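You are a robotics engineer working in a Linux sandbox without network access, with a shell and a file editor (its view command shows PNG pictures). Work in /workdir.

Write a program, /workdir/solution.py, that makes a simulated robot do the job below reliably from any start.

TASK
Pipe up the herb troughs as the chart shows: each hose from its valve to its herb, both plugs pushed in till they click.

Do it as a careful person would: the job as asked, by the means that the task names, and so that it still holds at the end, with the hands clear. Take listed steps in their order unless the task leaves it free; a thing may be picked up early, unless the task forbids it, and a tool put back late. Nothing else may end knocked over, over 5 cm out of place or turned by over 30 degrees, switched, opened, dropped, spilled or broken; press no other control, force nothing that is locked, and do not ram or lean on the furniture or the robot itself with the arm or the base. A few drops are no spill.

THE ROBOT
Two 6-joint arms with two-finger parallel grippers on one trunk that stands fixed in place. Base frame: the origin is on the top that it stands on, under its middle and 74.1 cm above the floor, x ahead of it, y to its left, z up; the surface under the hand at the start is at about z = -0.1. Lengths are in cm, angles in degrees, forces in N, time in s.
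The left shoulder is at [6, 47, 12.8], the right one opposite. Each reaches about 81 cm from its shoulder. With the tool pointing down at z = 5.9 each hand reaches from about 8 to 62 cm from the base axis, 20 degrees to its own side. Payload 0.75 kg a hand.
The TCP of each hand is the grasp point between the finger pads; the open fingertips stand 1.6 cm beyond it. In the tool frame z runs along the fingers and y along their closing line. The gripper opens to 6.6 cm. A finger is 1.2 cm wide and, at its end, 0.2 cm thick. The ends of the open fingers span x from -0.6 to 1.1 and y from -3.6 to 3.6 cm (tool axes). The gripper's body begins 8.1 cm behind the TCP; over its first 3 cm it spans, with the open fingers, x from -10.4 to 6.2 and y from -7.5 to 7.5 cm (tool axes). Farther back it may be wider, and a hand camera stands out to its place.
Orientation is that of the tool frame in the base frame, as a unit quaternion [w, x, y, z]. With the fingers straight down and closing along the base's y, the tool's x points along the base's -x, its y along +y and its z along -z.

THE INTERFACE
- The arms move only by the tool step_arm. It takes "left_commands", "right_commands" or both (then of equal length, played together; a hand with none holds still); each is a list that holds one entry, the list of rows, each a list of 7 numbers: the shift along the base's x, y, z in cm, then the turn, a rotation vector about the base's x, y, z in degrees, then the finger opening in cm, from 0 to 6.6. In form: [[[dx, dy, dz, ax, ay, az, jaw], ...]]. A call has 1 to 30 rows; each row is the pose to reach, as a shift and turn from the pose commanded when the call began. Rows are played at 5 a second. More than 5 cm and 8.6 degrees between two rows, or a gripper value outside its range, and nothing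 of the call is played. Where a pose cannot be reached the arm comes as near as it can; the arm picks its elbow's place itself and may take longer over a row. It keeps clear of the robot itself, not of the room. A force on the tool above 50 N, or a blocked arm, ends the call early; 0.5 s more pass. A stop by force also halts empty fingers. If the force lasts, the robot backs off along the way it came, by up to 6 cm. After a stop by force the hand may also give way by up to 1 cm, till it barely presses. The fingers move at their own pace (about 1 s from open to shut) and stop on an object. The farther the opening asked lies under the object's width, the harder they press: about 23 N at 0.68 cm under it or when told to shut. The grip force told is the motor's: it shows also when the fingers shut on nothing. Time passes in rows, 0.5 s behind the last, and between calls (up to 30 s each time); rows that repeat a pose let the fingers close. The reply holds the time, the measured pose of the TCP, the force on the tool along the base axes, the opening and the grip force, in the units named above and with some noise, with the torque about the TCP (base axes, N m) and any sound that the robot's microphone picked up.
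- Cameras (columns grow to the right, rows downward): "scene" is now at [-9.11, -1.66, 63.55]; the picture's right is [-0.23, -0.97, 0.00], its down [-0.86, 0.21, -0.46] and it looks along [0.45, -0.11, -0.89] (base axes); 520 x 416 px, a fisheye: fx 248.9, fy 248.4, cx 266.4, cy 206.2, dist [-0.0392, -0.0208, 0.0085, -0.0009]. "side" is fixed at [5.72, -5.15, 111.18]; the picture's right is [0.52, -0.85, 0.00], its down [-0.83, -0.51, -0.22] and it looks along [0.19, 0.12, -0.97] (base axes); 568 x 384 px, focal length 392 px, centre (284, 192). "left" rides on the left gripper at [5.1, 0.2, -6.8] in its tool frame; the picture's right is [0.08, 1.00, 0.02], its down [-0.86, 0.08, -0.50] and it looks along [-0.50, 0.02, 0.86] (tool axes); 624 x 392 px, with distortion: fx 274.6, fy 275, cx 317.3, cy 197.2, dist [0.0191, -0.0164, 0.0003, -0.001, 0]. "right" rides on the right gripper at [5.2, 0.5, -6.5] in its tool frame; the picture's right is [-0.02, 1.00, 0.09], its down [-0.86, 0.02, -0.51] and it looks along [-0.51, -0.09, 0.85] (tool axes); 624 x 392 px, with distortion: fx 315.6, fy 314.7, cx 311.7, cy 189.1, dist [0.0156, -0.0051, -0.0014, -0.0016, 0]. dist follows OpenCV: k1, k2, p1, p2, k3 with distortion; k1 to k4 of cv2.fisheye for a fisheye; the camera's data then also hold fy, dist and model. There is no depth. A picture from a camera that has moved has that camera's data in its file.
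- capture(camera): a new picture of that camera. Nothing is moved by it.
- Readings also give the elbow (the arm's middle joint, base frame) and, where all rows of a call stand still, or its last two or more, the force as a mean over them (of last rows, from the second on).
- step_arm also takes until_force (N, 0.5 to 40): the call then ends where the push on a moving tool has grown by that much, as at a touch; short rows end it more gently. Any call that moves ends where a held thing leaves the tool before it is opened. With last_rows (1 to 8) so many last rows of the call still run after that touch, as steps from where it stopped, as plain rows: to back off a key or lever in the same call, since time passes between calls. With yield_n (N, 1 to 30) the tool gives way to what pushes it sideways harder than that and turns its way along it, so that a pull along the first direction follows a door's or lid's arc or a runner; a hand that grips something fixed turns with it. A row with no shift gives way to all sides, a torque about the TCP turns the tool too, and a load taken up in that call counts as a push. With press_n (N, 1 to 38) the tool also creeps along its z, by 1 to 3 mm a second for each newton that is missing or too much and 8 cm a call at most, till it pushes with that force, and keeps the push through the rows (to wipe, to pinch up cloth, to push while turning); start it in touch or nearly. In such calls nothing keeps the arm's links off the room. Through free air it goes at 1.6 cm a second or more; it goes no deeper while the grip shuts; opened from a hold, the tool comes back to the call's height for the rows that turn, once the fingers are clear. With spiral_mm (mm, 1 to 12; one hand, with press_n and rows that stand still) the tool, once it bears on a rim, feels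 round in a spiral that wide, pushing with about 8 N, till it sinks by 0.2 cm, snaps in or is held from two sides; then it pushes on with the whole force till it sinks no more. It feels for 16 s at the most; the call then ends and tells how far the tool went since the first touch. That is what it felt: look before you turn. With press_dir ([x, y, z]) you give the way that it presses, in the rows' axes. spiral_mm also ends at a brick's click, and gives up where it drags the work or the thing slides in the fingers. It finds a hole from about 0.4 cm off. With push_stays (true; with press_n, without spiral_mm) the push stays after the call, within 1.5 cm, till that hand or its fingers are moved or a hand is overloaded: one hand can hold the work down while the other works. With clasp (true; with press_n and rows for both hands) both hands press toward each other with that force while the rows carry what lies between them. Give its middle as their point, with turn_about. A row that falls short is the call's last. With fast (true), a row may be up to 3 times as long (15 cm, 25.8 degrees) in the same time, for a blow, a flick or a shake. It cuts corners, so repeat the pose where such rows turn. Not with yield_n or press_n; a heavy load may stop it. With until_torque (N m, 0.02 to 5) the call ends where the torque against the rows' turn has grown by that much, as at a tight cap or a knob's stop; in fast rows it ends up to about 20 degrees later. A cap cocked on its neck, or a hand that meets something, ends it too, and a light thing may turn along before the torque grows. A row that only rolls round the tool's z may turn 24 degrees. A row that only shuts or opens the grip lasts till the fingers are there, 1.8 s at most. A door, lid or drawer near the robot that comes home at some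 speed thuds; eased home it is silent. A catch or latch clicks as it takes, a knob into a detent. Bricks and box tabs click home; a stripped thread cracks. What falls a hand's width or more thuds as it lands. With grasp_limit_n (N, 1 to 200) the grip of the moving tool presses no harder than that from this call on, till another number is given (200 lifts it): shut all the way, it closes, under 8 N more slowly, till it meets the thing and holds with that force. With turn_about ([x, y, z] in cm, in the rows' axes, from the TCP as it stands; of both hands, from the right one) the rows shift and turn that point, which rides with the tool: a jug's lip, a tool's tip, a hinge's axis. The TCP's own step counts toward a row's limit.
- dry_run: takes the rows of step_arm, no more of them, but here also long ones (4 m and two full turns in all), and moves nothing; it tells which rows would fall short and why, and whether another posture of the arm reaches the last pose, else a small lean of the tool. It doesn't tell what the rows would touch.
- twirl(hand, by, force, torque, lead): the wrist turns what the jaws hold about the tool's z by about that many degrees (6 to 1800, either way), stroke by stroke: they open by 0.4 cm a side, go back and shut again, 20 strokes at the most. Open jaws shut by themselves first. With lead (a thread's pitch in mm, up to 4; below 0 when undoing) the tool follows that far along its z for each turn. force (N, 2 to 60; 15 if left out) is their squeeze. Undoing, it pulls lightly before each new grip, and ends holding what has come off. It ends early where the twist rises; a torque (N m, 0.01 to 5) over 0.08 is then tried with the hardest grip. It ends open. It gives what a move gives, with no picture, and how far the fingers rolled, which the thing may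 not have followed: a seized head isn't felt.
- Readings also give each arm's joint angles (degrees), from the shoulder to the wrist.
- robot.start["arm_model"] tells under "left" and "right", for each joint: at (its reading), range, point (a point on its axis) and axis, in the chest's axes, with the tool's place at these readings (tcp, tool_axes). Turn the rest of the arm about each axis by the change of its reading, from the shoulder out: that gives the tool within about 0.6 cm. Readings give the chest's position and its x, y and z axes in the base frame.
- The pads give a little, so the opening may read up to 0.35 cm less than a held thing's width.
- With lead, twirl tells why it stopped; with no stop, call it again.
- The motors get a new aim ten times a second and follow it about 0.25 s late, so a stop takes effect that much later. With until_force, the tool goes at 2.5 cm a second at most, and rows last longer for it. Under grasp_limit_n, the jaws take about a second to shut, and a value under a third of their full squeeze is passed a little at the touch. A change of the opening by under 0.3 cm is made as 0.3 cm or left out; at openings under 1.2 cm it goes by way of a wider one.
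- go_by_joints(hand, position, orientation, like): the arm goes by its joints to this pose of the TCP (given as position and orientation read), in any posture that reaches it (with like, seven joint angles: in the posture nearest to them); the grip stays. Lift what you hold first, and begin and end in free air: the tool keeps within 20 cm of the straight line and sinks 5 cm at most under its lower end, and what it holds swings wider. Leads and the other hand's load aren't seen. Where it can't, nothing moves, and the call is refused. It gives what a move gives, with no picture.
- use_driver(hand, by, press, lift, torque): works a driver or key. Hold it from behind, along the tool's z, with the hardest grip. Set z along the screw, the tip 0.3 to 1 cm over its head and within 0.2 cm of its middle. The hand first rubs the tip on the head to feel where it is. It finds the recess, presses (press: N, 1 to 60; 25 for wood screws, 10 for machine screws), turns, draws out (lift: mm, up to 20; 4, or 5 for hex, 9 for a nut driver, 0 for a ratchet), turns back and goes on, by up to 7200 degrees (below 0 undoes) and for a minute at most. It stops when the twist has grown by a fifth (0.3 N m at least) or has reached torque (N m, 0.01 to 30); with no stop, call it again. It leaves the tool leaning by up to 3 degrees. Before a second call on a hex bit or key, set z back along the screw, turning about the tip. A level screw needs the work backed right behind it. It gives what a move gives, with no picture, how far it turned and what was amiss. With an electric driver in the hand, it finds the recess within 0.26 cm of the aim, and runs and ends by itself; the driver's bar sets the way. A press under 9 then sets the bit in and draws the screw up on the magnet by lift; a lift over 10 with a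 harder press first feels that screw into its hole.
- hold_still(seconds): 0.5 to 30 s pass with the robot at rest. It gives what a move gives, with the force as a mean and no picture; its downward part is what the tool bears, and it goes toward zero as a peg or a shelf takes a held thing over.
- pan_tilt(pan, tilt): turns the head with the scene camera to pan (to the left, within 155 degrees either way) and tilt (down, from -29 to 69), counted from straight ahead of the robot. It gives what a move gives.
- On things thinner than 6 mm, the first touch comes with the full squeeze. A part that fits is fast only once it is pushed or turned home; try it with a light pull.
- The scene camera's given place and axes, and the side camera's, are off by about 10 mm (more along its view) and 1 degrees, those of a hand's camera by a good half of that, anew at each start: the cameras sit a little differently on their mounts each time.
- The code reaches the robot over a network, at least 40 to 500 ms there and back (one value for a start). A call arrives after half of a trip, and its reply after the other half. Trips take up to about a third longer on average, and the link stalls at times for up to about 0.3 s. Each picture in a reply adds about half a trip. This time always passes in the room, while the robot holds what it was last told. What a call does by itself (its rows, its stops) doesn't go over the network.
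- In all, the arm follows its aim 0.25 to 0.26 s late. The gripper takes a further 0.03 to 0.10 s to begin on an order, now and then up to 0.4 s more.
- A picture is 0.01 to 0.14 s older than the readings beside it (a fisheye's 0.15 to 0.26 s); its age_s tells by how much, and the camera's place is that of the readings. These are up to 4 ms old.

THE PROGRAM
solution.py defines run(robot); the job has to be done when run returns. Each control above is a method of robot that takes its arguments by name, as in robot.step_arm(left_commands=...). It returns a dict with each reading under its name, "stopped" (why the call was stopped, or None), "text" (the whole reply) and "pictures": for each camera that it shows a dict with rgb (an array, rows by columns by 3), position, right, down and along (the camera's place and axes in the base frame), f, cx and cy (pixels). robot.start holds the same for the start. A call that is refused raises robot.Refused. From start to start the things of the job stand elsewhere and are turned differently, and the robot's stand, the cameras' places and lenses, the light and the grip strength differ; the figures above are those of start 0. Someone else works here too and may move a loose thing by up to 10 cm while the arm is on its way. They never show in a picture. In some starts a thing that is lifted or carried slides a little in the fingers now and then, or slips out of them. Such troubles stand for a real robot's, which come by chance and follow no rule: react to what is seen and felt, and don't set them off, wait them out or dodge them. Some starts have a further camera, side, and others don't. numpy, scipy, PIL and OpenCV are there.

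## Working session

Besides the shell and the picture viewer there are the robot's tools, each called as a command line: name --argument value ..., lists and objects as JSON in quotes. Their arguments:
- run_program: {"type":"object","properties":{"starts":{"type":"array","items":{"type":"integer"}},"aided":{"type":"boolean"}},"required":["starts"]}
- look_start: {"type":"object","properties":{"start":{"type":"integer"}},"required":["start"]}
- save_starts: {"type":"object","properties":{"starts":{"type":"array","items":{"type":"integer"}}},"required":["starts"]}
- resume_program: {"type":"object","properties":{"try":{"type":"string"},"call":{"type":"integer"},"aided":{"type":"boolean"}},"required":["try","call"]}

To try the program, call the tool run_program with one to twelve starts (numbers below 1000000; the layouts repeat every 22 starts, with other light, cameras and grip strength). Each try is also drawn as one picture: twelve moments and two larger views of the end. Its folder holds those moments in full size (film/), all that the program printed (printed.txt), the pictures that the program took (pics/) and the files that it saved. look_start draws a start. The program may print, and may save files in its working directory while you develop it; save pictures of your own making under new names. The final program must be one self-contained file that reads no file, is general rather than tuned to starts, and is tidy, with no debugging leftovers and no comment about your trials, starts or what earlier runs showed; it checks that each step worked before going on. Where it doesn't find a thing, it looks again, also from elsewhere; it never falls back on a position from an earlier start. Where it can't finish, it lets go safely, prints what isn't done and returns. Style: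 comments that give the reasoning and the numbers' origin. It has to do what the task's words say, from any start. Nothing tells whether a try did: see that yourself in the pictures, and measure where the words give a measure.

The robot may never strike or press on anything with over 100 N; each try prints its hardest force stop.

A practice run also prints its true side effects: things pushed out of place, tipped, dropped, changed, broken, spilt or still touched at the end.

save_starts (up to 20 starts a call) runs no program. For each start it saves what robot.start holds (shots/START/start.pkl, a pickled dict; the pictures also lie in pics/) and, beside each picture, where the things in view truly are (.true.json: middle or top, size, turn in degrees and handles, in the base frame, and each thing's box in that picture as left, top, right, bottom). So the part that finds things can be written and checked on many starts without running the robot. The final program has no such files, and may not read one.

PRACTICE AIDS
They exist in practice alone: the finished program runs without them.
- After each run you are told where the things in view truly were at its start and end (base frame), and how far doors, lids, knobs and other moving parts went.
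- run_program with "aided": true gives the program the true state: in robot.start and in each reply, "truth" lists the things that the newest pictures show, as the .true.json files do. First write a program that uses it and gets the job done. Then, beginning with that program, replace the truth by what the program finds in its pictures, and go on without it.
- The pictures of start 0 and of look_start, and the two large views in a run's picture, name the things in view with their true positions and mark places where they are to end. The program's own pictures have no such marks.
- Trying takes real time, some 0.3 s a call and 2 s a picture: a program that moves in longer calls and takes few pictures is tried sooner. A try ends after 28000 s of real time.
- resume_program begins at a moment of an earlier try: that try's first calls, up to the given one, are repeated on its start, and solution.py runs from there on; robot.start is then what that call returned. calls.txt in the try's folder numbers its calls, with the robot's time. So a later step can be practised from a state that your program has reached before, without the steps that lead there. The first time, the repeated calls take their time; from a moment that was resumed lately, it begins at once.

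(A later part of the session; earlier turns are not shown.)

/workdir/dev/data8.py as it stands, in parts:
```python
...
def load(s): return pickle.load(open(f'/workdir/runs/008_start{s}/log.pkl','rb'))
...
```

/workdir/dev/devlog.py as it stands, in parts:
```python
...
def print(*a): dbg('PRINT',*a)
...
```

```bash
cd /workdir; sed -n 578,602p parts/60_job.py; sed -n 1,140p parts/40_things.py
```

```text
            if norm((tip - end.aim(0))[1:]) < 0.14:     # the mouth is a funnel that catches from about 2 mm
                break
        if not self.grip_is_sound():
            raise Setback("the plug has slid in the fingers")
        arm.move(*self.tip_pose(end, end.aim(-0.05), approach.roll), pace=0.4, push=GENTLY)

    def twist(self, arm, pose, most, push):
        """Rolls the hand about the plug's axis and back to the pose, to either side by
        as much of most degrees as there is room for, and pushes along the axis.
        The strokes ease in and out, to shake the box less."""
        def rolled(angle):
            return pose[0] - lever + turn(angle * axis) @ lever, turn(angle * axis) @ pose[1]

        def is_free(angle):
            track = arm.chain.follow(arm.q, [pose, rolled(angle / 2), rolled(angle)])
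            return (arm.chain.allows(track, 6) and arm.chain.stretch(track[-1]) < 60.2
                    and abs(track[-1] - track[0]).max() < 45        # a nearly straight wrist would have to spin
                    and (abs(angle) < 7 or self.planner.clearance(arm, track[-1:])[1] > 0))

        lever, axis, via = arm.pose()[0] - self.plug.place, heading(yaw_of(self.plug.way)), []
        angles = [next(filter(is_free, way * np.arange(abs(most), 0, -4)), 0) for way in np.sign([most, -most])]
        angles *= 1 + int(np.ptp(angles) < 25)
        for first, last in zip([0, *angles], [*angles, 0]):
            phases = np.linspace(0, np.pi, 3 + int(abs(last - first) / 3.7))[1:]
            via += map(rolled, first + (last - first) * (1 - np.cos(phases)) / 2)
# ---------------------------------------------------------------------------
# The things
# ---------------------------------------------------------------------------
def cuboid(xs, ys, zs):
    return np.array(list(itertools.product(xs, ys, zs)), float)


def circle(x, radius, y=0.0, z=0.0):
    """Points round a circle that faces along x."""
    angles = np.linspace(0, 2 * np.pi, 32, endpoint=False)
    return np.c_[np.full(32, x), y + radius * np.cos(angles), z + radius * np.sin(angles)]


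def rounded(corners, radius):
    """Points on a cuboid whose edges are rounded off."""
    octant = unit(cuboid(*[[0, 0.45, 1]] * 3)[1:])
    return (corners[:, None] + radius * (octant - 1) * np.sign(corners - corners.mean(axis=0))[:, None]).reshape(-1, 3)


class Fingers(Thing):
    """An arm's own fingertips, which show how its camera sits on the hand."""

    colour, index, in_front = "black", [], True

    def __init__(self, arm):
        self.frame, self.gap = arm.pose, arm.opening / 2 + 0.02

    def wedge(self, side, length):
        """A finger's last cm: its end, 1 by 0.15 cm, and how it grows from there."""
        end = np.array([[-0.4, 0, 0], [0.6, 0, 0], [0.6, 0.15, 0], [-0.4, 0.15, 0]]) + [0, self.gap, FINGER_END]
        growth = np.array([[-0.295, 0.075, -1], [0.21, 0.075, -1], [0.21, 0.434, -1], [-0.295, 0.434, -1]])
        return np.vstack([end, end + length * growth]) * [1, side, 1]

    def edges(self, view):
        edges = np.vstack([self.outline(view, TINT, self.wedge(side, 4.3), 90) for side in (1, -1)])
        return edges[edges[:, 2] > FINGER_END - 4]

    def features(self, view):
        return np.array([-view.grey, -view.grey])

    def hide(self, view):
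        # Farther back the fingers bulge out of the wedge; there their blackness tells.
        for side in (1, -1):
            corners = self.wedge(side, 7.0)
            bulge = np.vstack([corners, corners[4:] + [0.3, 1.5 * side, 0]])
            view.hidden |= view.fill(self.world(corners), 3) | view.fill(self.world(bulge), 5) & widen(view.grey < 0.1, 2)


class Box(Thing):
    """The valve block or a trough. Its frame stands on the table under its
    middle, with x pointing the way that plugs go in."""

    in_front = False
    SWAY = np.array([1.0, 1.0, 5.0])    # the changes of x, y and yaw that move its ends by a centimetre

    def __init__(self, belief, name, half_length, sockets):
        self.belief, self.name, self.half_length, self.sockets = belief, name, half_length, sockets
        self.is_trough = name != "valve block"
        self.colour = "clay" if self.is_trough else "green"
        self.pose = belief.add(0, np.ones(3))
        self.index = np.r_[self.pose, belief.room]
        self.filled, self.labels = set(), {}        # by the socket's y
        self.others = []                            # the boxes that may stand in front of it
        self.home, self.aside = None, np.zeros(3)   # its pose when first touched; a wanted change from that
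        self.marks = np.zeros((0, 6))               # points on the digits' edges, and the way into the paint
        if self.is_trough:
            self.body = cuboid(4.57 * SIGNS, half_length * SIGNS, [0.3, 9.19])
            plants = [cuboid([-3, 3], y + 3 * SIGNS, [9, 14]) for y in sockets]
            self.bulk = [cuboid(4.7 * SIGNS, (half_length + 0.2) * SIGNS, [0, 9.3]), *plants]
        else:       # the green part, which fills the front half of a grey foot
            self.body = rounded(cuboid([-FACE, 0.05], half_length * SIGNS, [2.09, 8.17]), 0.23)
            handles = cuboid([-4.0, -0.4], 8.5 * SIGNS, [8, 10])
            self.bulk = [self.body, cuboid(4.8 * SIGNS, (half_length + 0.7) * SIGNS, [0, 2.2]), handles]

    def frame(self):
        x, y, yaw = self.belief.x[self.pose]
        return np.array([x, y, self.belief.table]), self.belief.size * turn([0, 0, yaw])

    @property
    def yaw(self):
        return self.belief.x[self.pose[2]]

    @property
    def way_back(self):
        """The change of pose that brings it to where it should be."""
        return np.zeros(3) if self.home is None else self.home + self.aside - self.belief.x[self.pose]

    @property
    def stray(self):
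        return norm(self.way_back / self.SWAY)

    @contextlib.contextmanager
    def supposed(self, change):
        """Plans as if its pose were changed."""
        self.belief.x[self.pose] += change
        yield
        self.belief.x[self.pose] -= change

    def edges(self, view):
        edges = [self.outline(view, TINT, self.body, 70)]
        if view.arm is None:    # the scene camera shows no finer detail
            return edges[0]
        for y in self.sockets:
            if y not in self.filled:
                edges.append(self.outline(view, DARK, circle(-FACE, HOLE_R, y, SOCKET_Z), 12))
            if y not in self.filled and self.is_trough:
                edges.append(self.outline(view, TINT, circle(-FACE, DISC_R, y, SOCKET_Z), 20, -1))
            if self.is_trough:
                label = cuboid([-FACE], y + LABEL_HALF[0] * SIGNS, LABEL_Z + LABEL_HALF[1] * SIGNS)
                edges.append(self.outline(view, TINT, label, 24, -1))
        if len(self.marks):
            points, inward = self.marks[:, :3], self.marks[:, 3:]
            normals = unit(view.project(self.world(points + 0.01 * inward)) - view.project(self.world(points)))
            edges.append(np.c_[points, normals, np.full(len(points), DARK)])
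        edges = np.vstack(edges)
        sight_lines = np.linspace(view.p, self.world(edges[:, :3]), 25)
        return edges[~np.any([box.contains(sight_lines) for box in self.others], axis=(0, 1))]

    def contains(self, points):
        origin, axes = self.frame()
        local = (points - origin) @ np.linalg.inv(axes).T
        return ((local > self.body.min(axis=0)) & (local < self.body.max(axis=0))).all(axis=-1)

    def locate(self, view, allowed):
        """Looks for the box among the allowed pixels of a scene picture, unless it
        still shows best where it was. Tells whether it was found."""
        stayed = Fit(view, self).met
        if stayed > 0.8:
            return True
        patches = blobs(widen(view.masks[self.colour] & allowed, 2), 300)[:2]
        before, sigma, guesses = (self.belief.x.copy(), self.belief.cov.copy()), [2.5, 2.5, 14], []
        for pixels, yaw in itertools.product(patches, range(-75, 76, 25)):
            place = view.on_level(pixels, self.belief.table + 5).mean(axis=0)
            self.belief.reset(self.pose, [*(place - self.body[:, 0].mean() * heading(yaw))[:2], yaw], sigma)
            fit = Fit(view, self)
            if abs(fit.values(self.pose)[2]) < 88:      # from afar its back looks like its front
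                guesses.append((fit.met, *fit.values(self.pose)))
        if guesses and max(guesses)[0] > stayed + 0.1:
            self.belief.reset(self.pose, max(guesses)[1:], sigma)
            if learn(view, self):
```

```bash
cd /workdir; cat dev/t_job.py; cat dev/ev.py | head -50; cat dev/d.sh; cat dev/o_cyc.py; cat dev/devlog.py
```

```text
# ---- dev hooks
OV=None
def hook(cls,name,before=None,after=None):
    f=getattr(cls,name)
    def g(*a,**k):
        if before: before(*a,**k)
        r=f(*a,**k)
        if after:
            try: after(r,*a,**k)
            except Exception as e: dbg('hookerr',name,repr(e))
        return r
    setattr(cls,name,g)
def perr(P):
    if not t_plugs(P.colour): return ''
    at,ax=P.frame(); tp,td=t_near(P.colour,at); ax=square_up(ax)
    return f'err {(at-tp)@ax} yaw {wrap(yaw_of(ax[:,0])-yaw_of(td)):.0f} pitch {pitch_of(ax[:,0]):.0f}/{pitch_of(td):.0f}'
def berr(b):
    t_boxes(); k=b.name[0]
    if k not in TB: return ''
    return f'err {np.r_[b.frame()[0]-TB[k]["c"],b.yaw-TB[k]["yaw"]]} size {b.belief.size:.3f}/{TB[k]["s"]:.3f}'
def a_accept(r,fit,*a,**k):
    th=fit.thing; name=getattr(th,'name',type(th).__name__)
    extra=perr(th) if isinstance(th,Plug) else berr(th) if isinstance(th,Box) else ''
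    if isinstance(th,Plug) and th.arm: extra=f'held {th.belief.x[th.pose]} '+extra
    dbg('      fit',f'p{SPY.pic}',name,'ok' if r else 'NO',f'{fit.met:.2f}/{fit.seen:.0f} z{norm(fit.z):.1f}',extra)
    if OV: OV(fit)
hook(Fit,'accept',after=a_accept)
hook(Job,'grip',before=lambda j,arm,t,*a,**k:dbg('PICK',arm.name,j.plug.colour,j.belief.x[j.plug.pose],*a,t),after=lambda r,j,arm,*a,**k:dbg('  gripped',arm.opening,j.belief.x[j.plug.pose]))
hook(Job,'connect',before=lambda j,arm,e:dbg(' CONNECT',e,e.y,np.array(j.approach(arm,e,j.plug.tilt))))
hook(Job,'reseat',before=lambda j,e:dbg(' CONNECT',e,e.y,'CHECK reseat'))
hook(Job,'draw_box',before=lambda j,a,e,r:dbg('CHECK draw_box',e,e.box.way_back),after=lambda r,j,a,e,ro:dbg('CHECK drawn',e.box.way_back,berr(e.box)))
hook(Job,'make_room',after=lambda r,j,es:dbg('CHECK room',es[0],es[0].box.aside))
hook(Arm,'tow',after=lambda r,a,poses,**k:r or dbg(' TUG',a.pose()[0],'short',float(norm(a.pose()[0]-poses[-1][0]))))
hook(Job,'work_in',before=lambda j,arm,e,ro:dbg('  work_in roll',ro),after=lambda r,j,arm,e,ro:dbg('  work_in ->',r if e.clicked or not r else 'Stuck'))
hook(Job,'twist',before=lambda j,arm,pose,angles,push:dbg('    twist',int(angles),float(push)))
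hook(Job,'lay_down',before=lambda *a,**k:dbg(' LAY DOWN'))
hook(Job,'way_in',after=lambda r,j,v:dbg(' WAY',j.plug.colour,f'p{SPY.pic}',np.array(r)))
hook(Job,'plan_pull',after=lambda r,j,v,e:dbg(' PULL',f'p{SPY.pic}',e,r and (r[0].name,r[1][0],r[2][0])))
hook(Arm,'set_jaw',after=lambda r,a,jaw:jaw==0 and dbg('   shut',a.opening))
hook(Job,'search',before=lambda j,e:dbg('CHECK search',e))
hook(Job,'fetch',before=lambda j,e,p,a:dbg('FETCH',e,p))
hook(Job,'measure_depth',after=lambda r,j,e:dbg('DEPTH' if r is not None and r>.7 else 'CHECK depth',e,r))
hook(Job,'survey',before=lambda j,arm,b:dbg('SURVEY',arm.name,b.name))
hook(Job,'prepare',after=lambda r,j:dbg('ENDS' if [e.y for e in j.ends]==[7.62,3.81,0,-3.81,-7.62,-4.28,7.59,4.28,0,-7.59] else 'CHECK ENDS',[(e.colour[0],e.box.name[0],e.y) for e in j.ends]))
hook(Job,'candidates',after=lambda r,j:dbg('CANDS',f'p{SPY.pic}',' '.join(f'{o[1].colour[0]}{o[1].box.name[0]}({o[2][0]:.0f},{o[2][1]:.0f},{o[3]:.0f})' for o in r)))
def a_sight(r,j,arm,end,*a,**k):
    s=''; t_boxes(); key=end.box.name[0]
    if key in TB and t_plugs(j.plug.colour):
        tp,td=t_near(j.plug.colour,j.plug.frame()[0]); so,yaw=t_socket(key,end.y)
        fresh=any(t['name'][0]==key and t['name'] in NOM for t in SPY.truth)
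        s=f'true {(tp+td*TIP*TB[key]["s"]-so)@turn([0,0,yaw])} yaw {wrap(yaw_of(td)-yaw):.0f} pitch {pitch_of(td):.0f}'+('' if fresh else ' (stale)')
    dbg('    sight',r[1],'' if r[0] else 'unseen',s)
hook(Job,'sight_socket',after=a_sight)
def a_move(r,arm,p,rot,*a,**k):
    at,ax=arm.pose(); q=arm.chain.solve(p,rot,arm.q)
    if norm(at-p)>MOVE_TOL and k.get('push') is None: dbg('     moveerr',arm.name[0],at-p,'dq',arm.q-q,'q',arm.q.round(0))
MOVE_TOL=float(__import__('os').environ.get('MOVE_TOL',0.6))
hook(Arm,'move',after=a_move)
def test(robot): return _run(robot)
"""ev.py START from to: compact story"""
import sys,glob,re
d=sorted(glob.glob(f'/workdir/runs/*_start{sys.argv[1]}'))[-1]; a,b=int(sys.argv[2]),int(sys.argv[3]); o=''
R=lambda s,n=0:re.sub(r'-?\d+\.\d*',lambda m:f'{float(m[0]):.{n}f}',re.sub(r'\s+',' ',s)).replace('[ ','[').replace(' ]',']').replace('array','').replace('np.float64','').replace('np.int64','')
for l in open(d+'/dbg.txt'):
    if not l[:4].strip().isdigit() or not a<=int(l[:4])<=b: continue
    n=int(l[:4]); t=l[10:].strip(); t=re.sub(r'the (\w)\w+ plug at the (\w)\w+ \w+',r'\1\2',t); w=t.split()
    if w[0]=='FETCH': o+=f'\n{n} '+R(t[6:])
    elif w[0]=='WAY': o+=' W'+R(' '.join(w[2:]),2).replace('.00','').replace('0.','.')
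    elif w[0]=='PULL': o+=f' {n}PULL '+R(' '.join(w[1:2]+w[3:])).replace('(','').replace(')','').replace("'",'').replace(', ',',')
    elif w[0]=='PICK': o+=' PICK '+w[1][0]+R(' '.join(w[3:]))
    elif w[0]=='CONNECT': o+=f' {n}CON'
    elif w[0]=='LAY': o+=f' {n}LAY'
    elif w[0]=='PRINT': o+=f' {n}!'+t[10:].replace('the ','')[:40]
    elif w[0]=='work_in' and w[1]=='->': o+=f' {n}{w[2]}'
    elif w[0].isupper() and w[0] not in('CANDS','DEPTH','SURVEY','ENDS','CHECK'): o+=' '+R(t,1)[:60]
print(sys.argv[1]+':',o.strip())
#!/bin/bash
# d.sh START from to [pattern to drop]
d=$(ls -d /workdir/runs/*_start$1 | tail -1)
awk -v a=$2 -v b=$3 '$1>=a && $1<=b' $d/dbg.txt | grep -v -E "${4:-XXXX}" | sed -E 's/^ *([0-9]+) +[0-9]+ /\1 /; s/ +/ /g; s/ size [0-9.\/]+//; s/\[ /[/g; s/([^0-9])0\./\1./g; s/ fit//; s/ trough| block//; s/pitch/p/; s/yaw/y/' | cut -c1-150
"""o_cyc.py RUNDIR a b arm boxinitial: per twist: push, residual force (box frame), true box move"""
import sys,re,pickle,glob; sys.path.insert(0,'/workdir/dev')
from sol import *
np.set_printoptions(suppress=True,linewidth=200,precision=2)
d=glob.glob('/workdir/runs/'+sys.argv[1])[0]; a,b=int(sys.argv[2]),int(sys.argv[3]); name=sys.argv[4]
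L=pickle.load(open(d+'/log.pkl','rb'))['log']; T={}; S={}
for l in open(d+'/dbg.txt'):
    if ' twist ' in l: T[int(l.split()[0])]=' '.join(l.split()[3:])
    if ' sight ' in l: S[int(l.split()[0])]=re.sub(' +',' ',l.split('sight')[1].strip())
c0=None
for e in L:
    if a<=e['n']<=b and e['call']=='capture' and e['n'] in S:
        t=[t for t in e['o'].get('truth',[]) if t['name'].startswith(name) and 'hose' not in t['name']]; s=''
        if t:
            c=np.r_[t[0]['centre'],t[0]['yaw']]
            if c0 is None: c0=c; R=turn([0,0,c[3]+90])
            s=np.r_[((c-c0)[:3]@R)[:2],(c-c0)[3]].round(1)
        print(e['n'],s,S[e['n']].replace('0.','.'),'|',T.get(e['n'],''))


# ---- dev logging
import pickle as _pk, time as _tm, traceback as _tb
np.set_printoptions(suppress=True,linewidth=200,precision=2)
LOG=[]; DBG=[]
def dbg(*a): DBG.append(f'{SPY.n:4d} {SPY.t:5.0f} '+' '.join(f'{x:.2f}' if isinstance(x,(float,np.floating)) else str(x) for x in a))
class Spy:
    def __init__(s,r):
        s.r=r; s.start=r.start; s.Refused=r.Refused; s.truth=r.start.get('truth',[]); s.n=0; s.t=0; s.pic=0
    def __getattr__(s,k):
        def f(**kw):
            s.n+=1
            if s.n>1450: raise RuntimeError('call cap')
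            try: o=getattr(s.r,k)(**kw)
            except s.Refused as e:
                LOG.append(dict(n=s.n,call=k,kw=kw,refused=str(e))); dbg('REFUSED',k,e); raise
            s.truth=o.get('truth',s.truth); s.t=o.get('time',s.t)
            keep={a:b for a,b in o.items() if a not in('text','pictures')}
            if k=='capture':
                s.pic+=1; keep['pic']=s.pic; keep['pictures']={c:{a:b for a,b in p.items() if a!='rgb'} for c,p in o['pictures'].items()}
            if o.get('stopped'): dbg('STOPPED',o['stopped'])
            if o.get('heard'): dbg('   heard',o['heard'])
            LOG.append(dict(n=s.n,call=k,kw=kw,o=keep)); return o
        return f
_print=print
def print(*a): dbg('PRINT',*a)
_run=globals().get('run')
def run(robot):
    global SPY
    SPY=Spy(robot); t0=_tm.process_time()
    try: test(SPY)
    except Exception: dbg(_tb.format_exc()); _print('EXC')
    dbg('END cpu',_tm.process_time()-t0,'pics',SPY.pic)
    if not getattr(robot,'replay',0)==1:
        _pk.dump(dict(start=dict(robot.start),log=LOG),open('log.pkl','wb')); open('dbg.txt','w').write('\n'.join(DBG)+'\n'); _print(' '*3000)
```

```bash
cd /workdir; python3 dev/ev.py 63 0 1500; python3 dev/ev.py 49 0 1500; python3 dev/ev.py 39 0 1500
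```

```text
63: 50 bv [45 2 0] Wp19 [.47 0 3.25 1] 56PULL p20 right,[35,1,1],[24,-1,1]
79 bv [34 2 0] Wp22 [.02 1 3.50 1] PICK r[35 2 1 5 -1] 1 28 102CON 137True
143 bs [37 9 0] Wp43 [0 0 0 0] PICK l[37 9 1 75 0] 0 22 161!plug sits badly in fingers 161LAY
168 bs [37 9 0] Wp52 [0 0 0 0] PICK l[37 9 1 90 -0] 0 17 187CON 255True
261 rs [35 36 0] Wp86 [0 0 0 0] PICK l[35 36 1 14 -0] 0 35 276CON 640False END cpu 286.3 pics 643
49: 48 ov [42 -33 1] Wp19 [0 0 0 0] PICK r[42 -33 1 -20 1] 0 48 63CON 102True
108 ol [33 -32 1] Wp37 [0 0 0 0] PICK r[32 -32 1 -59 -0] 0 35 123CON 190True
196 wv [31 -15 1] Wp67 [0 0 0 0] PICK r[31 -15 1 18 -1] 0 35 213CON 247True
253 wl [34 -24 1] Wp87 [0 .50 2.75 0] PICK r[34 -24 1 -35 -1] 0 35 271CON 306True
312 yl [38 -10 1] Wp110 [0 0 2.25 1] PICK r[38 -10 1 6 -0] 0 28 328CON 374False 404!a pose is out of right arm's reach 404False 404!a pose is out of right arm's reach 404LAY STOPPED stopped in row 3 (right hand): the arm was blocked ( STOPPED stopped in row 2 (right hand): the arm was blocked ( STOPPED stopped in row 2 (right hand): the arm was blocked ( 418!rrupted: right arm cannot get clear STOPPED stopped in row 2 (right hand): the arm was blocked ( STOPPED stopped in row 2 (right hand): the arm was blocked ( STOPPED stopped in row 2 (right hand): the arm was blocked ( STOPPED stopped in row 2 (right hand): the arm was blocked ( 422!rrupted: right arm cannot get clear STOPPED stopped in row 2 (right hand): the arm was blocked ( STOPPED stopped in row 2 (right hand): the arm was blocked ( STOPPED stopped in row 2 (right hand): the arm was blocked ( STOPPED stopped in row 2 (right hand): the arm was blocked ( 426!rrupted: right arm cannot get clear STOPPED stopped in row 2 (right hand): the arm was blocked;  STOPPED stopped in row 2 (right hand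): the arm was blocked ( STOPPED stopped in row 2 (right hand): the arm was blocked ( STOPPED stopped in row 2 (right hand): the arm was blocked ( 430!done: rv, yv, bv, rs, yl, bs END cpu 69.9 pics 148
39: 48 ov [29 -15 0] Wp19 [.06 0 0 0] PICK l[30 -15 1 -30 0] 0 42 69CON 104True
110 ol [29 -15 0] Wp39 [0 0 0 1] PICK r[29 -15 1 -87 -2] 0 28 128CON 187True
193 yl [39 -2 0] Wp67 [0 0 0 0] PICK r[40 -2 1 25 2] 0 35 208CON 270True
276 wl [31 -11 0] Wp95 [0 0 0 0] PICK r[31 -11 1 -11 -0] 0 35 291CON 343True
349 bs [37 26 0] Wp120 [0 0 2.50 0] PICK l[37 26 1 32 1] 0 28 364CON 390True
396 rs [40 34 0] Wp138 [0 1.50 3.75 0] PICK l[40 34 1 -42 0] 2 28 414CON 444True
450 rv [36 20 0] Wp158 [.84 0 3.25 1] 456PULL p159 left,[27,30,1],[27,38,1]
474 rv [31 25 0] Wp161 [.23 2.50 5.25 0] PICK l[32 25 1 -66 2] 2 17 500CON 520!socket is not where it was 520LAY
536 rv [40 11 0] Wp173 [0 0 0 0] PICK l[40 11 1 -31 2] 0 17 551CON 608False 625False 640False 640!plug does not go in 640LAY
645 yv [30 -3 0] Wp218 [.08 0 0 1] PICK r[31 -3 1 48 2] 0 20 664LAY
676 yv [33 -1 0] Wp226 [.53 0 1.75 1] 682PULL p227 right,[25,-6 ,1],[15,-0,1] TUG [17.5 -1.8 1.9] short 2.7
706 yv [27 -17 0] Wp229 [0 0 0 1] PICK l[27 -17 1 -88 -7] 0 28 712!a pose is out of left arm's reach
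715 yv [27 -16 0] Wp233 [0 0 0 1] 721PULL p234 right,[26,-11,1],[15,-2,1]
746 yv [22 -16 0] Wp236 [.03 0 1.75 1] PICK r[22 -15 1 172 -3] 0 20 764LAY
791 yv [26 -6 0] Wp243 [0 2.50 4.50 0] 797PULL p244 right,[34,-10 ,1],[38,3,1]
820 yv [27 -4 0] Wp246 [.63 0 0 1] PICK r[27 -4 1 141 5] 0 20 824!plug has moved 827CON PICK l[50 -1 5 -51 1] 35 864True
870 yv [27 -4 0] Wp267 [.29 2.50 5.50 0] 876PULL p268 right,[30 ,-6,1],[40 ,-3,1] 898!rrupted: right arm cannot get clear
902 yv [29 -9 0] Wp270 [0 1 3 1] PICK r[29 -9 1 112 3] 1 20 923LAY
937 yv [27 -6 0] Wp279 [.26 2.50 5 1] 943PULL p280 right,[29,-12,1],[25,-25,1]
968 yv [17 -22 0] Wp282 [.43 0 0 1] PICK r[16 -22 1 148 -3] 0 20 988LAY
1006 yv [28 -6 0] Wp290 [0 2 4.50 0] 1012PULL p291 right,[30,-12,1],[19,-21,1] TUG [22.2 -18.6 2.1] short 3.8
1036 yv [29 -13 0] Wp293 [.53 1.50 4.50 1] PICK r[29 -13 1 31 -11] 2 20 1056LAY
1071 yv [32 -7 0] Wp301 [.20 0 0 1] 1077PULL p302 right,[31,-17,1],[33,-13,1] 1093CON PICK l[49 -0 5 -54 0] 35 1129True
1135 yv [33 -2 0] Wp322 [.28 0 0 1] PICK r[33 -2 1 69 -5] 0 20 1161LAY
1173 yv [32 -3 0] Wp332 [.06 0 0 1] 1179PULL p333 right,[24,-13,1],[24,-24,1]
1204 wv [25 -17 1] Wp335 [.58 2.50 5.50 0] 1210PULL p336 right,[29,-17,1],[35,-8,1]
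1233 wv [30 -16 1] Wp338 [0 0 0 0] 1239PULL p339 right,[29,-9,1],[15,-12,1]
1262 wv [15 -19 1] Wp341 [0 0 1 1] PICK r[15 -19 1 -178 -1] 0 20 1280LAY
1306 wv [25 -3 1] Wp348 [1.57 0 3.25 1] 1312PULL p349 right,[23,-12,1],[30,-16,1] STOPPED stopped in row 3 (right hand): the held thing left t 1323!right arm stopped in row 3 (right hand):
1328 wv [18 -8 1] Wp351 [.69 0 3.25 1] 1334PULL p352 right,[26,-15,1],[20,-25,1] 1357CON PICK l[49 -0 5 -54 0] 35 1390True
1396 wv [17 -8 1] Wp370 [0 0 0 1] PICK l[17 -8 1 -167 -2] 0 35 1414!plug has moved
1419 wv [17 -8 1] Wp377 [.44 1.50 4.75 1] 1425PULL p378 right,[26,-14,1],[26,-20,1]
1443 wv [18 -9 1] Wp380 [.52 0 3.25 1] PICK l[18 -9 1 -144 -3] 0 35 END cpu 288.2 pics 382
```

```bash
cd /workdir; python3 dev/o_cyc.py 040_start63 276 420 s | cut -c1-130; dev/d.sh 63 270 300 "fit" | head -30
```

```text
282 [0. 0. 0.] [-4.21 .05 3.01] true [-4.17 -.15 2.9 ] yaw 0 pitch 0 | 
284 [0. 0. 0.] [-3.36 -.07 -.06] true [-3.36 -.21 -.2 ] yaw -1 pitch 0 | 
286 [0. 0. 0.] [-2.3 -. -.17] true [-2.23 -.12 -.24] yaw -2 pitch -1 | 
288 [0. 0. 0.] [-1.2 .11 .02] true [-1.15 -.02 . ] yaw -1 pitch 0 | 
290 [0. 0. 0.] [-.78 -.05 -.01] true [-.67 -.2 -.1 ] yaw -1 pitch 0 | 
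292 [0. 0. 1.] [-.06 -.08 .04] true [-.08 -.17 . ] yaw -2 pitch 0 | 8 2.00
295 [ 0.1 -0.1  1. ] [ .06 .1 -.01] true [ .11 -.05 -.1 ] yaw -2 pitch 0 | -8 2.00
298 [ 0.1 -0.2  2. ] [ .12 .08 -.03] true [ .12 .01 -.1 ] yaw -2 pitch 0 | 22 1.50
301 [ 0.1 -0.2  3. ] [ .19 .06 -.02] true [ .21 .02 -.1 ] yaw -2 pitch 0 | -22 1.50
304 [ 0.2 -0.2  3. ] [ .19 .04 -.02] true [ .16 -.06 -.1 ] yaw -2 pitch 0 | 22 2.00
307 [ 0.2 -0.2  4. ] [ .28 .03 -.03] true [ .3 -.02 -.1 ] yaw -3 pitch 0 | -22 1.50
310 [ 0.3 -0.3  4. ] [ .32 .03 -.02] true [ .39 -.03 -.1 ] yaw -2 pitch 0 | 22 1.50
313 [ 0.4 -0.3  5. ] [ .35 .04 -.02] true [ .32 .08 -.1 ] yaw -2 pitch 0 | 
315 [ 0.1 -0.2  3. ] [ .37 .01 -.01] true [ .49 .04 -.1 ] yaw -3 pitch 0 | 
317 [0. 0. 2.] [ .32 .02 -.02] true [ .47 -.1 -.06] yaw -5 pitch 1 | 
319 [0. 0. 2.] [ .32 .02 -.02] true [ .39 -.05 -.1 ] yaw -5 pitch 0 | 
321 [-0.1  0.1  2. ] [ .37 -.01 -.01] true [ .44 .04 -.1 ] yaw -5 pitch 0 | 
323 [-0.1  0.1  2. ] [ .34 -. -.02] true [ .36 .05 -.1 ] yaw -6 pitch 0 | -22 2.00
326 [0. 0. 3.] [ .4 .01 -.02] true [ .35 .01 -.1 ] yaw -3 pitch 0 | 22 2.00
329 [0. 0. 3.] [ .41 .02 -.03] true [ .44 -.01 -.1 ] yaw -2 pitch 0 | -22 2.50
332 [ 0.1 -0.1  3. ] [ .47 .02 -.02] true [ .52 -.06 -.1 ] yaw -2 pitch 0 | 22 1.50
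335 [ 0.1 -0.1  4. ] [ .5 .01 -.03] true [ .53 -.01 -.1 ] yaw -2 pitch 0 | -22 2.00
338 [ 0.2 -0.1  4. ] [ .5 .02 -.02] true [ .53 -.01 -.1 ] yaw -2 pitch 0 | 22 2.50
341 [ 0.2 -0.1  5. ] [ .54 .02 -.03] true [ .62 -.02 -.1 ] yaw -2 pitch 0 | -22 1.50
344 [ 0.3 -0.2  5. ] [ .53 .02 -.03] true [ .56 -.1 -.1 ] yaw -2 pitch 0 | 
346 [ 0.1 -0.1  4. ] [ .56 -.01 -.02] true [ .5 .05 -.1 ] yaw -4 pitch 0 | 
348 [-0.1  0.1  3. ] [ .46 .01 -.03] true [ .62 -.06 -.1 ] yaw -6 pitch 0 | 
350 [-0.2  0.1  3. ] [ .45 .02 -.02] true [ .62 -.02 -.1 ] yaw -5 pitch 0 | 
352 [-0.2  0.1  2. ] [ .5 .01 -.03] true [ .62 -.03 -.1 ] yaw -4 pitch 0 | 
354 [-0.2  0.1  2. ] [ .45 .02 -.03] true [ .62 -.03 -.1 ] yaw -4 pitch 0 | 22 2.00
357 [-0.1  0.1  3. ] [ .5 .03 -.03] true [ .58 .02 -.1 ] yaw -2 pitch 0 | -22 2.50
360 [-0.1  0.1  4. ] [ .52 .02 -.02] true [ .58 .07 -.1 ] yaw -2 pitch 0 | 22 3.00
363 [0.1 0.1 5. ] [ .55 .02 -.04] true [ .53 . -.1 ] yaw -3 pitch 0 | -22 1.50
366 [0.1 0.  5. ] [ .54 .02 -.03] true [ .54 .04 -.1 ] yaw -2 pitch 0 | 
368 [-0.   0.1  4. ] [ .5 .01 -.03] true [ .66 -.06 -.1 ] yaw -4 pitch 0 | 
370 [-0.   0.1  4. ] [ .6 -.05 -.02] true [ .5 .01 -.1 ] yaw -5 pitch 0 | 
372 [-0.1  0.2  3. ] [ .46 -.01 -.02] true [ .62 -.06 -.1 ] yaw -6 pitch 0 | 
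374 [-0.1  0.2  3. ] [ .46 .01 -.03] true [ .57 -.06 -.1 ] yaw -4 pitch 0 | 
376 [-0.1  0.2  3. ] [ .47 . -.03] true [ .57 -.06 -.1 ] yaw -4 pitch 0 | 22 2.00
379 [-0.   0.1  4. ] [ .54 .01 -.02] true [ .53 -.01 -.1 ] yaw -2 pitch 0 | -22 2.50
382 [-0.   0.1  5. ] [ .54 .02 -.02] true [ .53 . -.1 ] yaw -3 pitch 0 | 22 3.00
385 [0.1 0.2 5. ] [ .6 . -.04] true [ .62 -.02 -.1 ] yaw -2 pitch 0 | 
387 [0.  0.2 5. ] [ .48 . -.02] true [ .45 -.02 -.1 ] yaw -5 pitch 0 | 
389 [-0.2  0.3  4. ] [ .47 .02 -.02] true [ .58 -.01 -.1 ] yaw -4 pitch 0 | 
391 [-0.2  0.3  4. ] [ .48 .01 -.02] true [ .5 .01 -.1 ] yaw -5 pitch 0 | 
393 [-0.2  0.3  4. ] [ .48 . -.02] true [ .5 .01 -.1 ] yaw -5 pitch 0 | 
395 [-0.2  0.4  4. ] [ .49 . -.02] true [ .58 -.05 -.1 ] yaw -5 pitch 0 | -22 3.50
398 [-0.1  0.3  5. ] [ .55 .01 -.02] true [ .53 . -.1 ] yaw -3 pitch 0 | 
400 [-0.2  0.3  4. ] [ .5 -.01 -.02] true [ .58 -.01 -.1 ] yaw -4 pitch 0 | 
402 [-0.2  0.3  4. ] [ .5 -.01 -.03] true [ .58 -.05 -.1 ] yaw -5 pitch 0 | 
404 [-0.2  0.3  4. ] [ .5 -. -.02] true [ .58 -.01 -.1 ] yaw -4 pitch 0 | 
406 [-0.2  0.3  4. ] [ .5 . -.02] true [ .58 -.01 -.1 ] yaw -4 pitch 0 | 
408 [-0.2  0.3  4. ] [ .49 . -.02] true [ .58 -.01 -.1 ] yaw -4 pitch 0 | 22 4.00
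411 [-0.   0.4  6. ] [ .53 .02 -.02] true [ .54 .06 -.1 ] yaw -3 pitch 0 | 
413 [-0.   0.4  5. ] [ .49 .01 -.02] true [ .53 -.04 -.1 ] yaw -4 pitch 0 | 
415 [-0.1  0.4  5. ] [ .52 .01 -.02] true [ .53 -.04 -.1 ] yaw -4 pitch 0 | 
417 [-0.1  0.4  5. ] [ .49 .01 -.03] true [ .53 -.08 -.1 ] yaw -5 pitch 0 | 
419 [-0.1  0.4  5. ] [ .47 .02 -.03] true [ .53 -.08 -.1 ] yaw -5 pitch 0 | 
273 shut 1.27
273 gripped 1.27 [.23 . 1.03 . -34.95]
276 CONNECT the red plug at the short -4.28 [. . -4. 3.]
282 sight [-4.21 .05 3.01] true [-4.17 -.15 2.9 ] y 0 p 0
284 sight [-3.36 -.07 -.06] true [-3.36 -.21 -.2 ] y -1 p 0
286 sight [-2.3 -. -.17] true [-2.23 -.12 -.24] y -2 p -1
288 sight [-1.2 .11 .02] true [-1.15 -.02 . ] y -1 p 0
290 sight [-.78 -.05 -.01] true [-.67 -.2 -.1 ] y -1 p 0
291 work_in roll 0
292 sight [-.06 -.08 .04] true [-.08 -.17 . ] y -2 p 0
292 twist 8 2.00
295 sight [.06 .1 -.01] true [.11 -.05 -.1 ] y -2 p 0
295 twist -8 2.00
298 sight [.12 .08 -.03] true [.12 .01 -.1 ] y -2 p 0
298 twist 22 1.50
```

```bash
cd /workdir; python3 dev/o_cyc.py 040_start49 328 410 l | cut -c1-130; dev/d.sh 49 326 345 "fit" | head -12; dev/d.sh 49 395 418 | cut -c1-260
```

```text
337 [0. 0. 0.] [-3.85 .11 3.16] true [-3.93 .07 3.14] yaw 1 pitch 2 | 
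339 [0. 0. 0.] [-3.25 -.11 .01] true [-3.29 -.12 . ] yaw 1 pitch 1 | 
341 [0. 0. 0.] [-2.12 -.03 .07] true [-2.16 -.08 . ] yaw 1 pitch 1 | 
343 [0. 0. 0.] [-1.31 -.08 -.06] true [-1.38 -.12 -.14] yaw 1 pitch 0 | 
345 [0. 0. 0.] [-.62 -.03 -.02] true [-.74 -.07 -.04] yaw 0 pitch 0 | 
347 [0. 0. 0.] [-.07 -.14 -.08] true [-.1 -.12 -.14] yaw 0 pitch 0 | 8 2.00
350 [0. 0. 0.] [ .19 -.02 -.02] true [ .17 .03 -.12] yaw 0 pitch -2 | -22 2.00
352 [0. 0. 0.] [ .38 -.03 .01] true [ .39 -.03 -.08] yaw 0 pitch -1 | 22 2.00
354 [ 0.1 -0.1  0. ] [ .4 -.03 . ] true [ .38 .11 -.08] yaw 0 pitch -1 | -22 2.50
356 [ 0.1 -0.1  0. ] [ .45 -.03 -. ] true [ .46 .04 -.08] yaw 0 pitch -1 | 22 2.50
358 [ 0.1 -0.1  0. ] [ .5 -.02 . ] true [ .53 .12 -.08] yaw 0 pitch -1 | -22 2.50
360 [ 0.1 -0.1  0. ] [ .51 -.03 -.01] true [ .53 .12 -.04] yaw 0 pitch 0 | 22 3.00
362 [ 0.1 -0.1  0. ] [ .55 -.03 -. ] true [ .6 .05 -.08] yaw 0 pitch -1 | -22 3.00
364 [ 0.1  0.1 -1. ] [ .56 -.03 -.01] true [ .46 -.02 -.08] yaw 1 pitch -1 | 22 3.50
366 [ 0.1  0.2 -1. ] [ .55 -. -.02] true [ .53 .05 -.06] yaw 1 pitch -3 | -22 4.00
369 [ 0.3 -0.1 -2. ] [ .48 -.04 . ] true [ .39 -.06 -.1 ] yaw 1 pitch -4 | 22 2.50
372 [ 0.6 -0.3 -3. ] [-.6 -.09 -.7 ] true [-.53 .01 -.78] yaw 2 pitch -1 | 
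373 [ 0.6 -0.3 -3. ] [-.63 -.1 -.7 ] true [-.53 .01 -.78] yaw 2 pitch -1 | 
376 [ 0.6 -0.3 -3. ] [-4.01 .01 -.1 ] true [-3.94 .05 -.18] yaw 0 pitch -1 | 
378 [ 0.6 -0.3 -3. ] [-2.88 .26 -.3 ] true [-2.76 .37 -.38] yaw 0 pitch -1 | 
380 [ 0.6 -0.3 -3. ] [-1.92 .43 -.45] true [-1.85 .52 -.58] yaw 0 pitch -1 | 
382 [ 0.6 -0.3 -3. ] [-1.09 .19 -.33] true [-.98 .31 -.38] yaw 0 pitch -1 | 
384 [ 0.6 -0.3 -3. ] [-.7 .04 -.23] true [-.69 .16 -.28] yaw -1 pitch -1 | 
386 [ 0.6 -0.3 -3. ] [-2.09 .11 -.26] true [-2.05 .29 -.38] yaw 0 pitch -1 | 
388 [ 0.6 -0.3 -3. ] [-1.55 .19 -.29] true [-1.48 .34 -.38] yaw 0 pitch -1 | 
390 [ 0.6 -0.3 -3. ] [-1.09 .19 -.24] true [-1.06 .38 -.38] yaw 0 pitch -1 | 
392 [ 0.6 -0.3 -3. ] [-.64 .11 -.18] true [-.63 .27 -.24] yaw 0 pitch 0 | 
394 [ 0.6 -0.3 -3. ] [-1.93 .36 -.23] true [-1.85 .52 -.38] yaw 0 pitch -1 | 
396 [ 0.6 -0.3 -3. ] [-1.43 .22 -.11] true [-1.42 .42 -.18] yaw 0 pitch -1 | 
398 [ 0.6 -0.3 -3. ] [-1.11 .12 -.17] true [-1.13 .26 -.28] yaw -1 pitch -1 | 
400 [ 0.6 -0.3 -3. ] [-.76 .13 -.09] true [-.7 .34 -.14] yaw 0 pitch 0 | 
402 [ 0.6 -0.3 -3. ] [-.34 .08 -.02] true [-.27 .23 -.14] yaw 0 pitch 0 | 8 2.00
404 [ 1.  -0.2 -6. ] [-.72 .02 .08] true [-.75 .02 .06] yaw 3 pitch 0 | -8 1.50
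328 CONNECT the yellow plug at the long 7.59 [. . -4. 3.]
337 sight [-3.85 .11 3.16] true [-3.93 .07 3.14] y 1 p 2
339 sight [-3.25 -.11 .01] true [-3.29 -.12 . ] y 1 p 1
341 sight [-2.12 -.03 .07] true [-2.16 -.08 . ] y 1 p 1
343 sight [-1.31 -.08 -.06] true [-1.38 -.12 -.14] y 1 p 0
345 sight [-.62 -.03 -.02] true [-.74 -.07 -.04] y 0 p 0
396 p144 Plug ok 1.00/55 z.1 held [.28 -. 1.28 .43 -42.78] err [-1.36 .38 -.09] y -2 p -1/-1
396 p144 long ok .88/43 z.7 err [-1.33 -.8 -.16 -2.02]
396 sight [-1.43 .22 -.11] true [-1.42 .42 -.18] y 0 p -1
398 p145 Plug ok .98/55 z.1 held [.27 -. 1.29 .41 -42.81] err [-1.2 .34 .19] y -1 p -1/-1
398 p145 long ok .88/43 z.8 err [-1.33 -.82 -.17 -2.05]
398 sight [-1.11 .12 -.17] true [-1.13 .26 -.28] y -1 p -1
400 p146 Plug ok .98/55 z.1 held [.27 -. 1.29 .36 -42.84] err [-1.43 .34 -.07] y -2 p -1/0
400 p146 long ok .88/43 z1.0 err [-1.34 -.82 -.17 -2.06]
400 sight [-.76 .13 -.09] true [-.7 .34 -.14] y 0 p 0
401 work_in roll 0
402 p147 Plug ok .96/55 z.1 held [.28 -. 1.29 .21 -42.83] err [-1.35 .33 .1 ] y -2 p -1/0
402 p147 long ok .78/41 z.7 err [-1.32 -.82 -.17 -2.12]
402 sight [-.34 .08 -.02] true [-.27 .23 -.14] y 0 p 0
402 twist 8 2.00
404 p148 Plug ok .98/55 z.1 held [.27 -. 1.29 .3 -42.83] err [-1.25 .34 .06] y -2 p -0/0
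404 p148 long ok .80/41 z2.3 err [-1.21 -.76 -.17 -.82]
404 sight [-.72 .02 .08] true [-.75 .02 .06] y 3 p 0
404 twist -8 1.50
404 PRINT the yellow plug at the long: a pose is out of the right arm's reach
404 work_in -> False
404 PRINT the yellow plug at the long: a pose is out of the right arm's reach
404 LAY DOWN
416 STOPPED stopped in row 3 (right hand): the arm wased (upper arm on something outside); the commanded pose is now the measured one
417 STOPPED stopped in row 2 (right hand): the arm wased (upper arm on something outside); the commanded pose is now the measured one
418 STOPPED stopped in row 2 (right hand): the arm wased (upper arm on something outside); the commanded pose is now the measured one
418 PRINT Interrupted: the right arm cannot get clear
```

```bash
cd /workdir; cat > dev/o_j.py <<'E'
"""o_j.py RUNDIR a b arm: joints, elbow, force per call"""
import sys,pickle,glob,numpy as np
np.set_printoptions(suppress=True,linewidth=200,precision=1)
d=glob.glob('/workdir/runs/'+sys.argv[1])[0]; a,b=int(sys.argv[2]),int(sys.argv[3]); n=sys.argv[4]
for e in pickle.load(open(d+'/log.pkl','rb'))['log']:
    if a<=e['n']<=b and 'o' in e and n+'_position' in e['o'] and e['call']!='capture':
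        o=e['o']; rows=e['kw'].get(n+'_commands',[[]])[0]
        print(e['n'],len(rows),np.array(o[n+'_position']),np.array(o[n+'_joint angles'])[[0,1,3,4,5,6]],'el',np.array(o[n+'_elbow']),'F',np.array(o[n+'_contact_force']).round(0),(o.get('stopped') or '')[30:80],[k for k in o if 'reach' in k])
E
python3 dev/o_j.py 040_start49 336 424 right | sed -E 's/ +/ /g'; python3 - <<'E'
import pickle,glob
L=pickle.load(open('/workdir/runs/040_start49/log.pkl','rb'))
for t in L['start']['truth']:
    if 'hose' not in t['name']: print(t['name'],t.get('centre'),t.get('yaw'),t.get('size'))
E
```

```text
336 3 [ 35.3 -26.4 9.4] [ 33.5 -9.7 133.6 6.4 25.8 -14. ] el [ 6.7 -46.5 43.4] F [-3. -0. -7.] []
338 6 [ 36. -26.2 6.2] [ 33. -4.1 134.8 9.5 19.7 -17.9] el [ 9.2 -44.9 43.1] F [1. 1. 6.] []
340 4 [ 36.7 -25.3 6.3] [ 33.8 -2.2 132.2 7.8 20.7 -16.1] el [ 10. -44.3 43. ] F [-8. -6. -1.] []
342 3 [ 37.3 -24.7 6.2] [ 34.1 -0.5 130. 6.8 21.9 -14.8] el [ 10.7 -43.8 42.9] F [-8. -7. -1.] []
344 3 [ 37.8 -24.2 6.3] [ 34.7 0.6 128.5 5.4 22.3 -12.3] el [ 11.1 -43.4 42.7] F [-8. -7. -1.] []
346 4 [ 38.3 -23.8 6.2] [ 34.6 1.7 127.3 5.6 22.4 -12.6] el [ 11.6 -43.1 42.6] F [-8. -6. -1.] []
348 30 [ 38.4 -23.5 6.4] [ 34.9 1.7 127.2 5.7 21.8 -12.5] el [ 11.6 -43.1 42.6] F [-12. -7. -0.] []
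349 2 [ 38.4 -23.5 6.4] [ 34.8 1.8 127. 5.7 22.2 -12.6] el [ 11.7 -43.1 42.6] F [-12. -7. 0.] []
351 29 [ 38.5 -23.5 6.4] [ 34.5 1.4 128.3 8.4 19.3 -15.4] el [ 11.5 -43.2 42.7] F [ 9. 5. -2.] []
353 29 [ 38.5 -23.5 6.4] [ 34.7 1.1 129.4 8.3 17. -15.2] el [ 11.3 -43.3 42.7] F [-12. -7. -2.] []
355 27 [ 38.5 -23.5 6.5] [ 34.6 0.8 130.3 9.8 15.4 -16.8] el [ 11.2 -43.4 42.7] F [ 7. 3. -2.] []
357 29 [ 38.5 -23.6 6.4] [ 34.2 0.6 131.4 14. 13.1 -21.2] el [ 11.2 -43.5 42.7] F [-8. -4. -4.] []
359 25 [ 38.6 -23.6 6.4] [ 34.1 0.4 132.2 16. 11.6 -22.8] el [ 11.1 -43.5 42.8] F [ 7. 4. -4.] []
361 24 [ 38.6 -23.6 6.5] [ 34.2 0.4 132.1 15.1 11.5 -22. ] el [ 11.1 -43.5 42.8] F [-15. -9. 1.] []
363 25 [ 38.6 -23.7 6.5] [ 34. 0.1 133.2 18.5 9.4 -25.4] el [ 11. -43.6 42.8] F [ 4. 3. -2.] []
365 25 [ 38.7 -23.9 6.5] [ 33.8 -0.2 134.6 26.3 6.8 -33.1] el [ 10.9 -43.7 42.8] F [-17. -9. 1.] []
367 30 [ 38.6 -24.9 5.4] [ 22.1 3.6 133.9 74. 25.4 -75.9] el [ 13.2 -44.1 42.4] F [-9. 1. -0.] []
368 11 [ 38.6 -24.3 6.1] [ 34. -0.2 136.9 48.7 2.4 -54.7] el [ 10.9 -43.7 42.8] F [ 8. 6. -6.] []
370 30 [ 38.4 -25.2 4.7] [ 23. 3.4 137.3 88.2 21.8 -89.9] el [ 13.1 -44. 42.4] F [10. 3. -5.] []
371 11 [ 37.8 -25. 5.1] [ 33.8 -0.1 139.1 96. 1.7 -102.1] el [ 10.9 -43.7 42.8] F [-7. -3. 2.] []
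374 7 [ 35.2 -27.2 4.9] [ 32.9 -5.2 145.4 98.6 2. -105.4] el [ 8.7 -45.3 43.2] F [ 9. 8. -0.] []
375 5 [ 35. -27.1 5.6] [ 34.1 -6.7 145.8 99.5 0.5 -103.5] el [ 8. -45.7 43.3] F [10. 5. -2.] []
377 5 [ 35.7 -26.2 5.3] [ 35.3 -4.5 143.6 99.7 -0.5 -102.4] el [ 8.9 -44.9 43.2] F [-6. -7. 1.] []
379 5 [ 36.4 -25.4 5.3] [ 35.3 -2.7 141.8 100.1 0.2 -102.6] el [ 9.7 -44.4 43.1] F [-8. -4. 2.] []
381 5 [ 37.1 -25. 5.4] [ 35.2 -1.6 140.3 99.5 0.1 -101.9] el [ 10.2 -44. 43. ] F [-7. -6. 2.] []
383 4 [ 37.4 -24.9 5.4] [ 35.7 -1.1 139.7 100. -1. -101.8] el [ 10.4 -43.9 42.9] F [-7. -7. 1.] []
385 4 [ 36.4 -25.7 5.4] [ 35.2 -3.3 142.2 99.7 -0.4 -102.4] el [ 9.4 -44.6 43.1] F [ 7. 8. -3.] []
387 4 [ 36.7 -25.3 5.4] [ 35.4 -2.4 141.3 100. -0.3 -102.3] el [ 9.8 -44.3 43. ] F [-6. -7. 1.] []
389 3 [ 37. -25.1 5.4] [ 35.5 -1.8 140.5 101. -0.5 -103.3] el [ 10.1 -44.1 43. ] F [-7. -7. 1.] []
391 3 [ 37.4 -24.8 5.5] [ 35.5 -1.1 139.6 101.1 -0.6 -103.3] el [ 10.4 -43.9 42.9] F [-6. -8. 2.] []
393 4 [ 36.3 -25.5 5.5] [ 35.5 -3.1 142. 100.9 -0.2 -103.6] el [ 9.5 -44.5 43.1] F [ 8. 8. -3.] []
395 4 [ 36.7 -25.3 5.5] [ 35.7 -2.5 141.1 100.1 -0.7 -102.3] el [ 9.8 -44.3 43. ] F [-7. -7. 1.] []
397 4 [ 37. -25.1 5.5] [ 35.6 -1.9 140.5 100.2 -0.8 -102.2] el [ 10. -44.1 43. ] F [-7. -7. 2.] []
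399 4 [ 37.3 -24.9 5.5] [ 35.8 -1.5 139.9 102. -1. -104.4] el [ 10.2 -44. 43. ] F [-8. -6. 2.] []
401 4 [ 37.6 -24.6 5.6] [ 35.8 -0.9 139.2 102.2 -1. -104.4] el [ 10.4 -43.8 42.9] F [-6. -6. 2.] []
403 24 [ 37.8 -24.3 5.8] [ 35.8 -0.6 138.5 95.5 -0.6 -97.8] el [ 10.6 -43.7 42.9] F [10. 5. -3.] []
405 3 [ 35.9 -25.6 6.5] [ 38.6 -5.6 143.4 83.5 -5.6 -80.8] el [ 8.3 -45.1 43.2] F [10. 6. -2.] []
406 3 [ 33.6 -27.3 6.9] [ 41.2 -11.3 147.6 103.6 -10. -95.8] el [ 6. -47. 43.4] F [10. 5. -2.] []
407 3 [ 31.1 -29. 7.3] [ 45.1 -17.2 151.9 109.7 -15.8 -96.5] el [ 3.7 -49.3 43.2] F [13. 8. -1.] []
408 3 [ 28.9 -30.3 8.1] [ 50.3 -23.7 155. 116.7 -22.8 -97.1] el [ 1.8 -52.1 42.7] F [14. 12. -2.] []
409 3 [ 26.6 -32. 8.8] [ 56.7 -30.5 157.5 123.2 -32.5 -97. ] el [ 0.4 -55.5 41.7] F [15. 12. -4.] []
410 5 [ 31.7 -30.1 5.2] [ 48. -11.1 154.4 82.7 -23.3 -60.4] el [ 6.1 -46.9 43.4] F [-7. -2. 2.] []
411 5 [ 32. -29.9 2.8] [ 47.7 -3.6 156. 60.4 -26.5 -37.3] el [ 8.7 -44. 43.1] F [4. 3. 9.] []
412 3 [ 32. -30.2 2.8] [ 47.7 -3.8 156. 62.2 -26.7 -39.8] el [ 8.7 -44.1 43.1] F [ 8. 10. 2.] []
413 4 [ 32. -30.4 2.7] [ 47.6 -3.8 156. 63.7 -26.7 -41.2] el [ 8.7 -44.1 43.1] F [7. 6. 2.] []
414 4 [ 29. -31.9 5.2] [ 53.1 -16.3 158.5 94.9 -28. -69.9] el [ 4.4 -49.2 43.3] F [ 9. 7. -3.] []
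415 3 [ 25.9 -32.4 8.4] [ 62.8 -29.1 158.6 118. -38.7 -88.6] el [ 1.7 -55.3 41.9] F [ 6. 6. -4.] []
416 3 [ 24. -33.2 9.8] [ 69.6 -34.8 158.1 125.6 -48. -93. ] el [ 1.7 -58.5 40.8] F [ 2. -6. -1.] the arm was blocked (upper arm on something outsi []
417 3 [ 24.1 -33.8 9.9] [ 69.8 -34.7 157.8 126.6 -50.4 -93.2] el [ 1.8 -58.5 40.8] F [-0. 0. 3.] the arm was blocked (upper arm on something outsi []
418 3 [ 23.9 -34.3 9.8] [ 70. -34.7 157.7 127.5 -52. -94.1] el [ 1.8 -58.5 40.9] F [-2. 2. 1.] the arm was blocked (upper arm on something outsi []
419 3 [ 23.9 -34.9 9.9] [ 70.2 -34.6 157.5 128.2 -54.1 -93.3] el [ 1.9 -58.4 40.9] F [ 1. -3. 4.] the arm was blocked (upper arm on something outsi []
420 3 [ 23.7 -36.3 10.3] [ 70.8 -34.4 156.1 130.8 -60.5 -93.1] el [ 2.1 -58.4 40.9] F [3. 0. 5.] the arm was blocked (upper arm on something outsi []
421 3 [ 23.2 -37.4 10.8] [ 72. -34.1 155. 132.9 -66. -92.4] el [ 2.3 -58.3 41. ] F [ 3. -4. 1.] the arm was blocked (upper arm on something outsi []
422 3 [ 22.8 -37.6 11. ] [ 73. -34. 154.4 134.1 -68.3 -92.5] el [ 2.5 -58.3 41. ] F [1. 1. 5.] the arm was blocked (upper arm on something outsi []
423 3 [ 22.6 -38. 11.1] [ 73.2 -34. 154.2 134.8 -70. -92.7] el [ 2.6 -58.3 41. ] F [-2. -1. 3.] the arm was blocked (upper arm on something outsi []
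424 3 [ 22.4 -38.2 11.4] [ 73.6 -33.9 153.5 135.5 -71.7 -92.5] el [ 2.7 -58.3 41. ] F [-2. -2. 3.] the arm was blocked (upper arm on something outsi []
long herb trough [48.9, -25.2, 6.5] -48.0 [24.2, 9.6, 13.2]
```

```bash
cd /workdir; ls runs/040_start49 runs/040_start49/film
```

```text
runs/040_start49:
calls.txt
dbg.txt
film
film.png
log.pkl
pics
printed.txt
solution.py

runs/040_start49/film:
00_0s.png
01_33s.png
02_54s.png
03_101s.png
04_141s.png
05_196s.png
06_250s.png
07_358s.png
08_495s.png
09_621s.png
10_695s.png
11_794s.png
```

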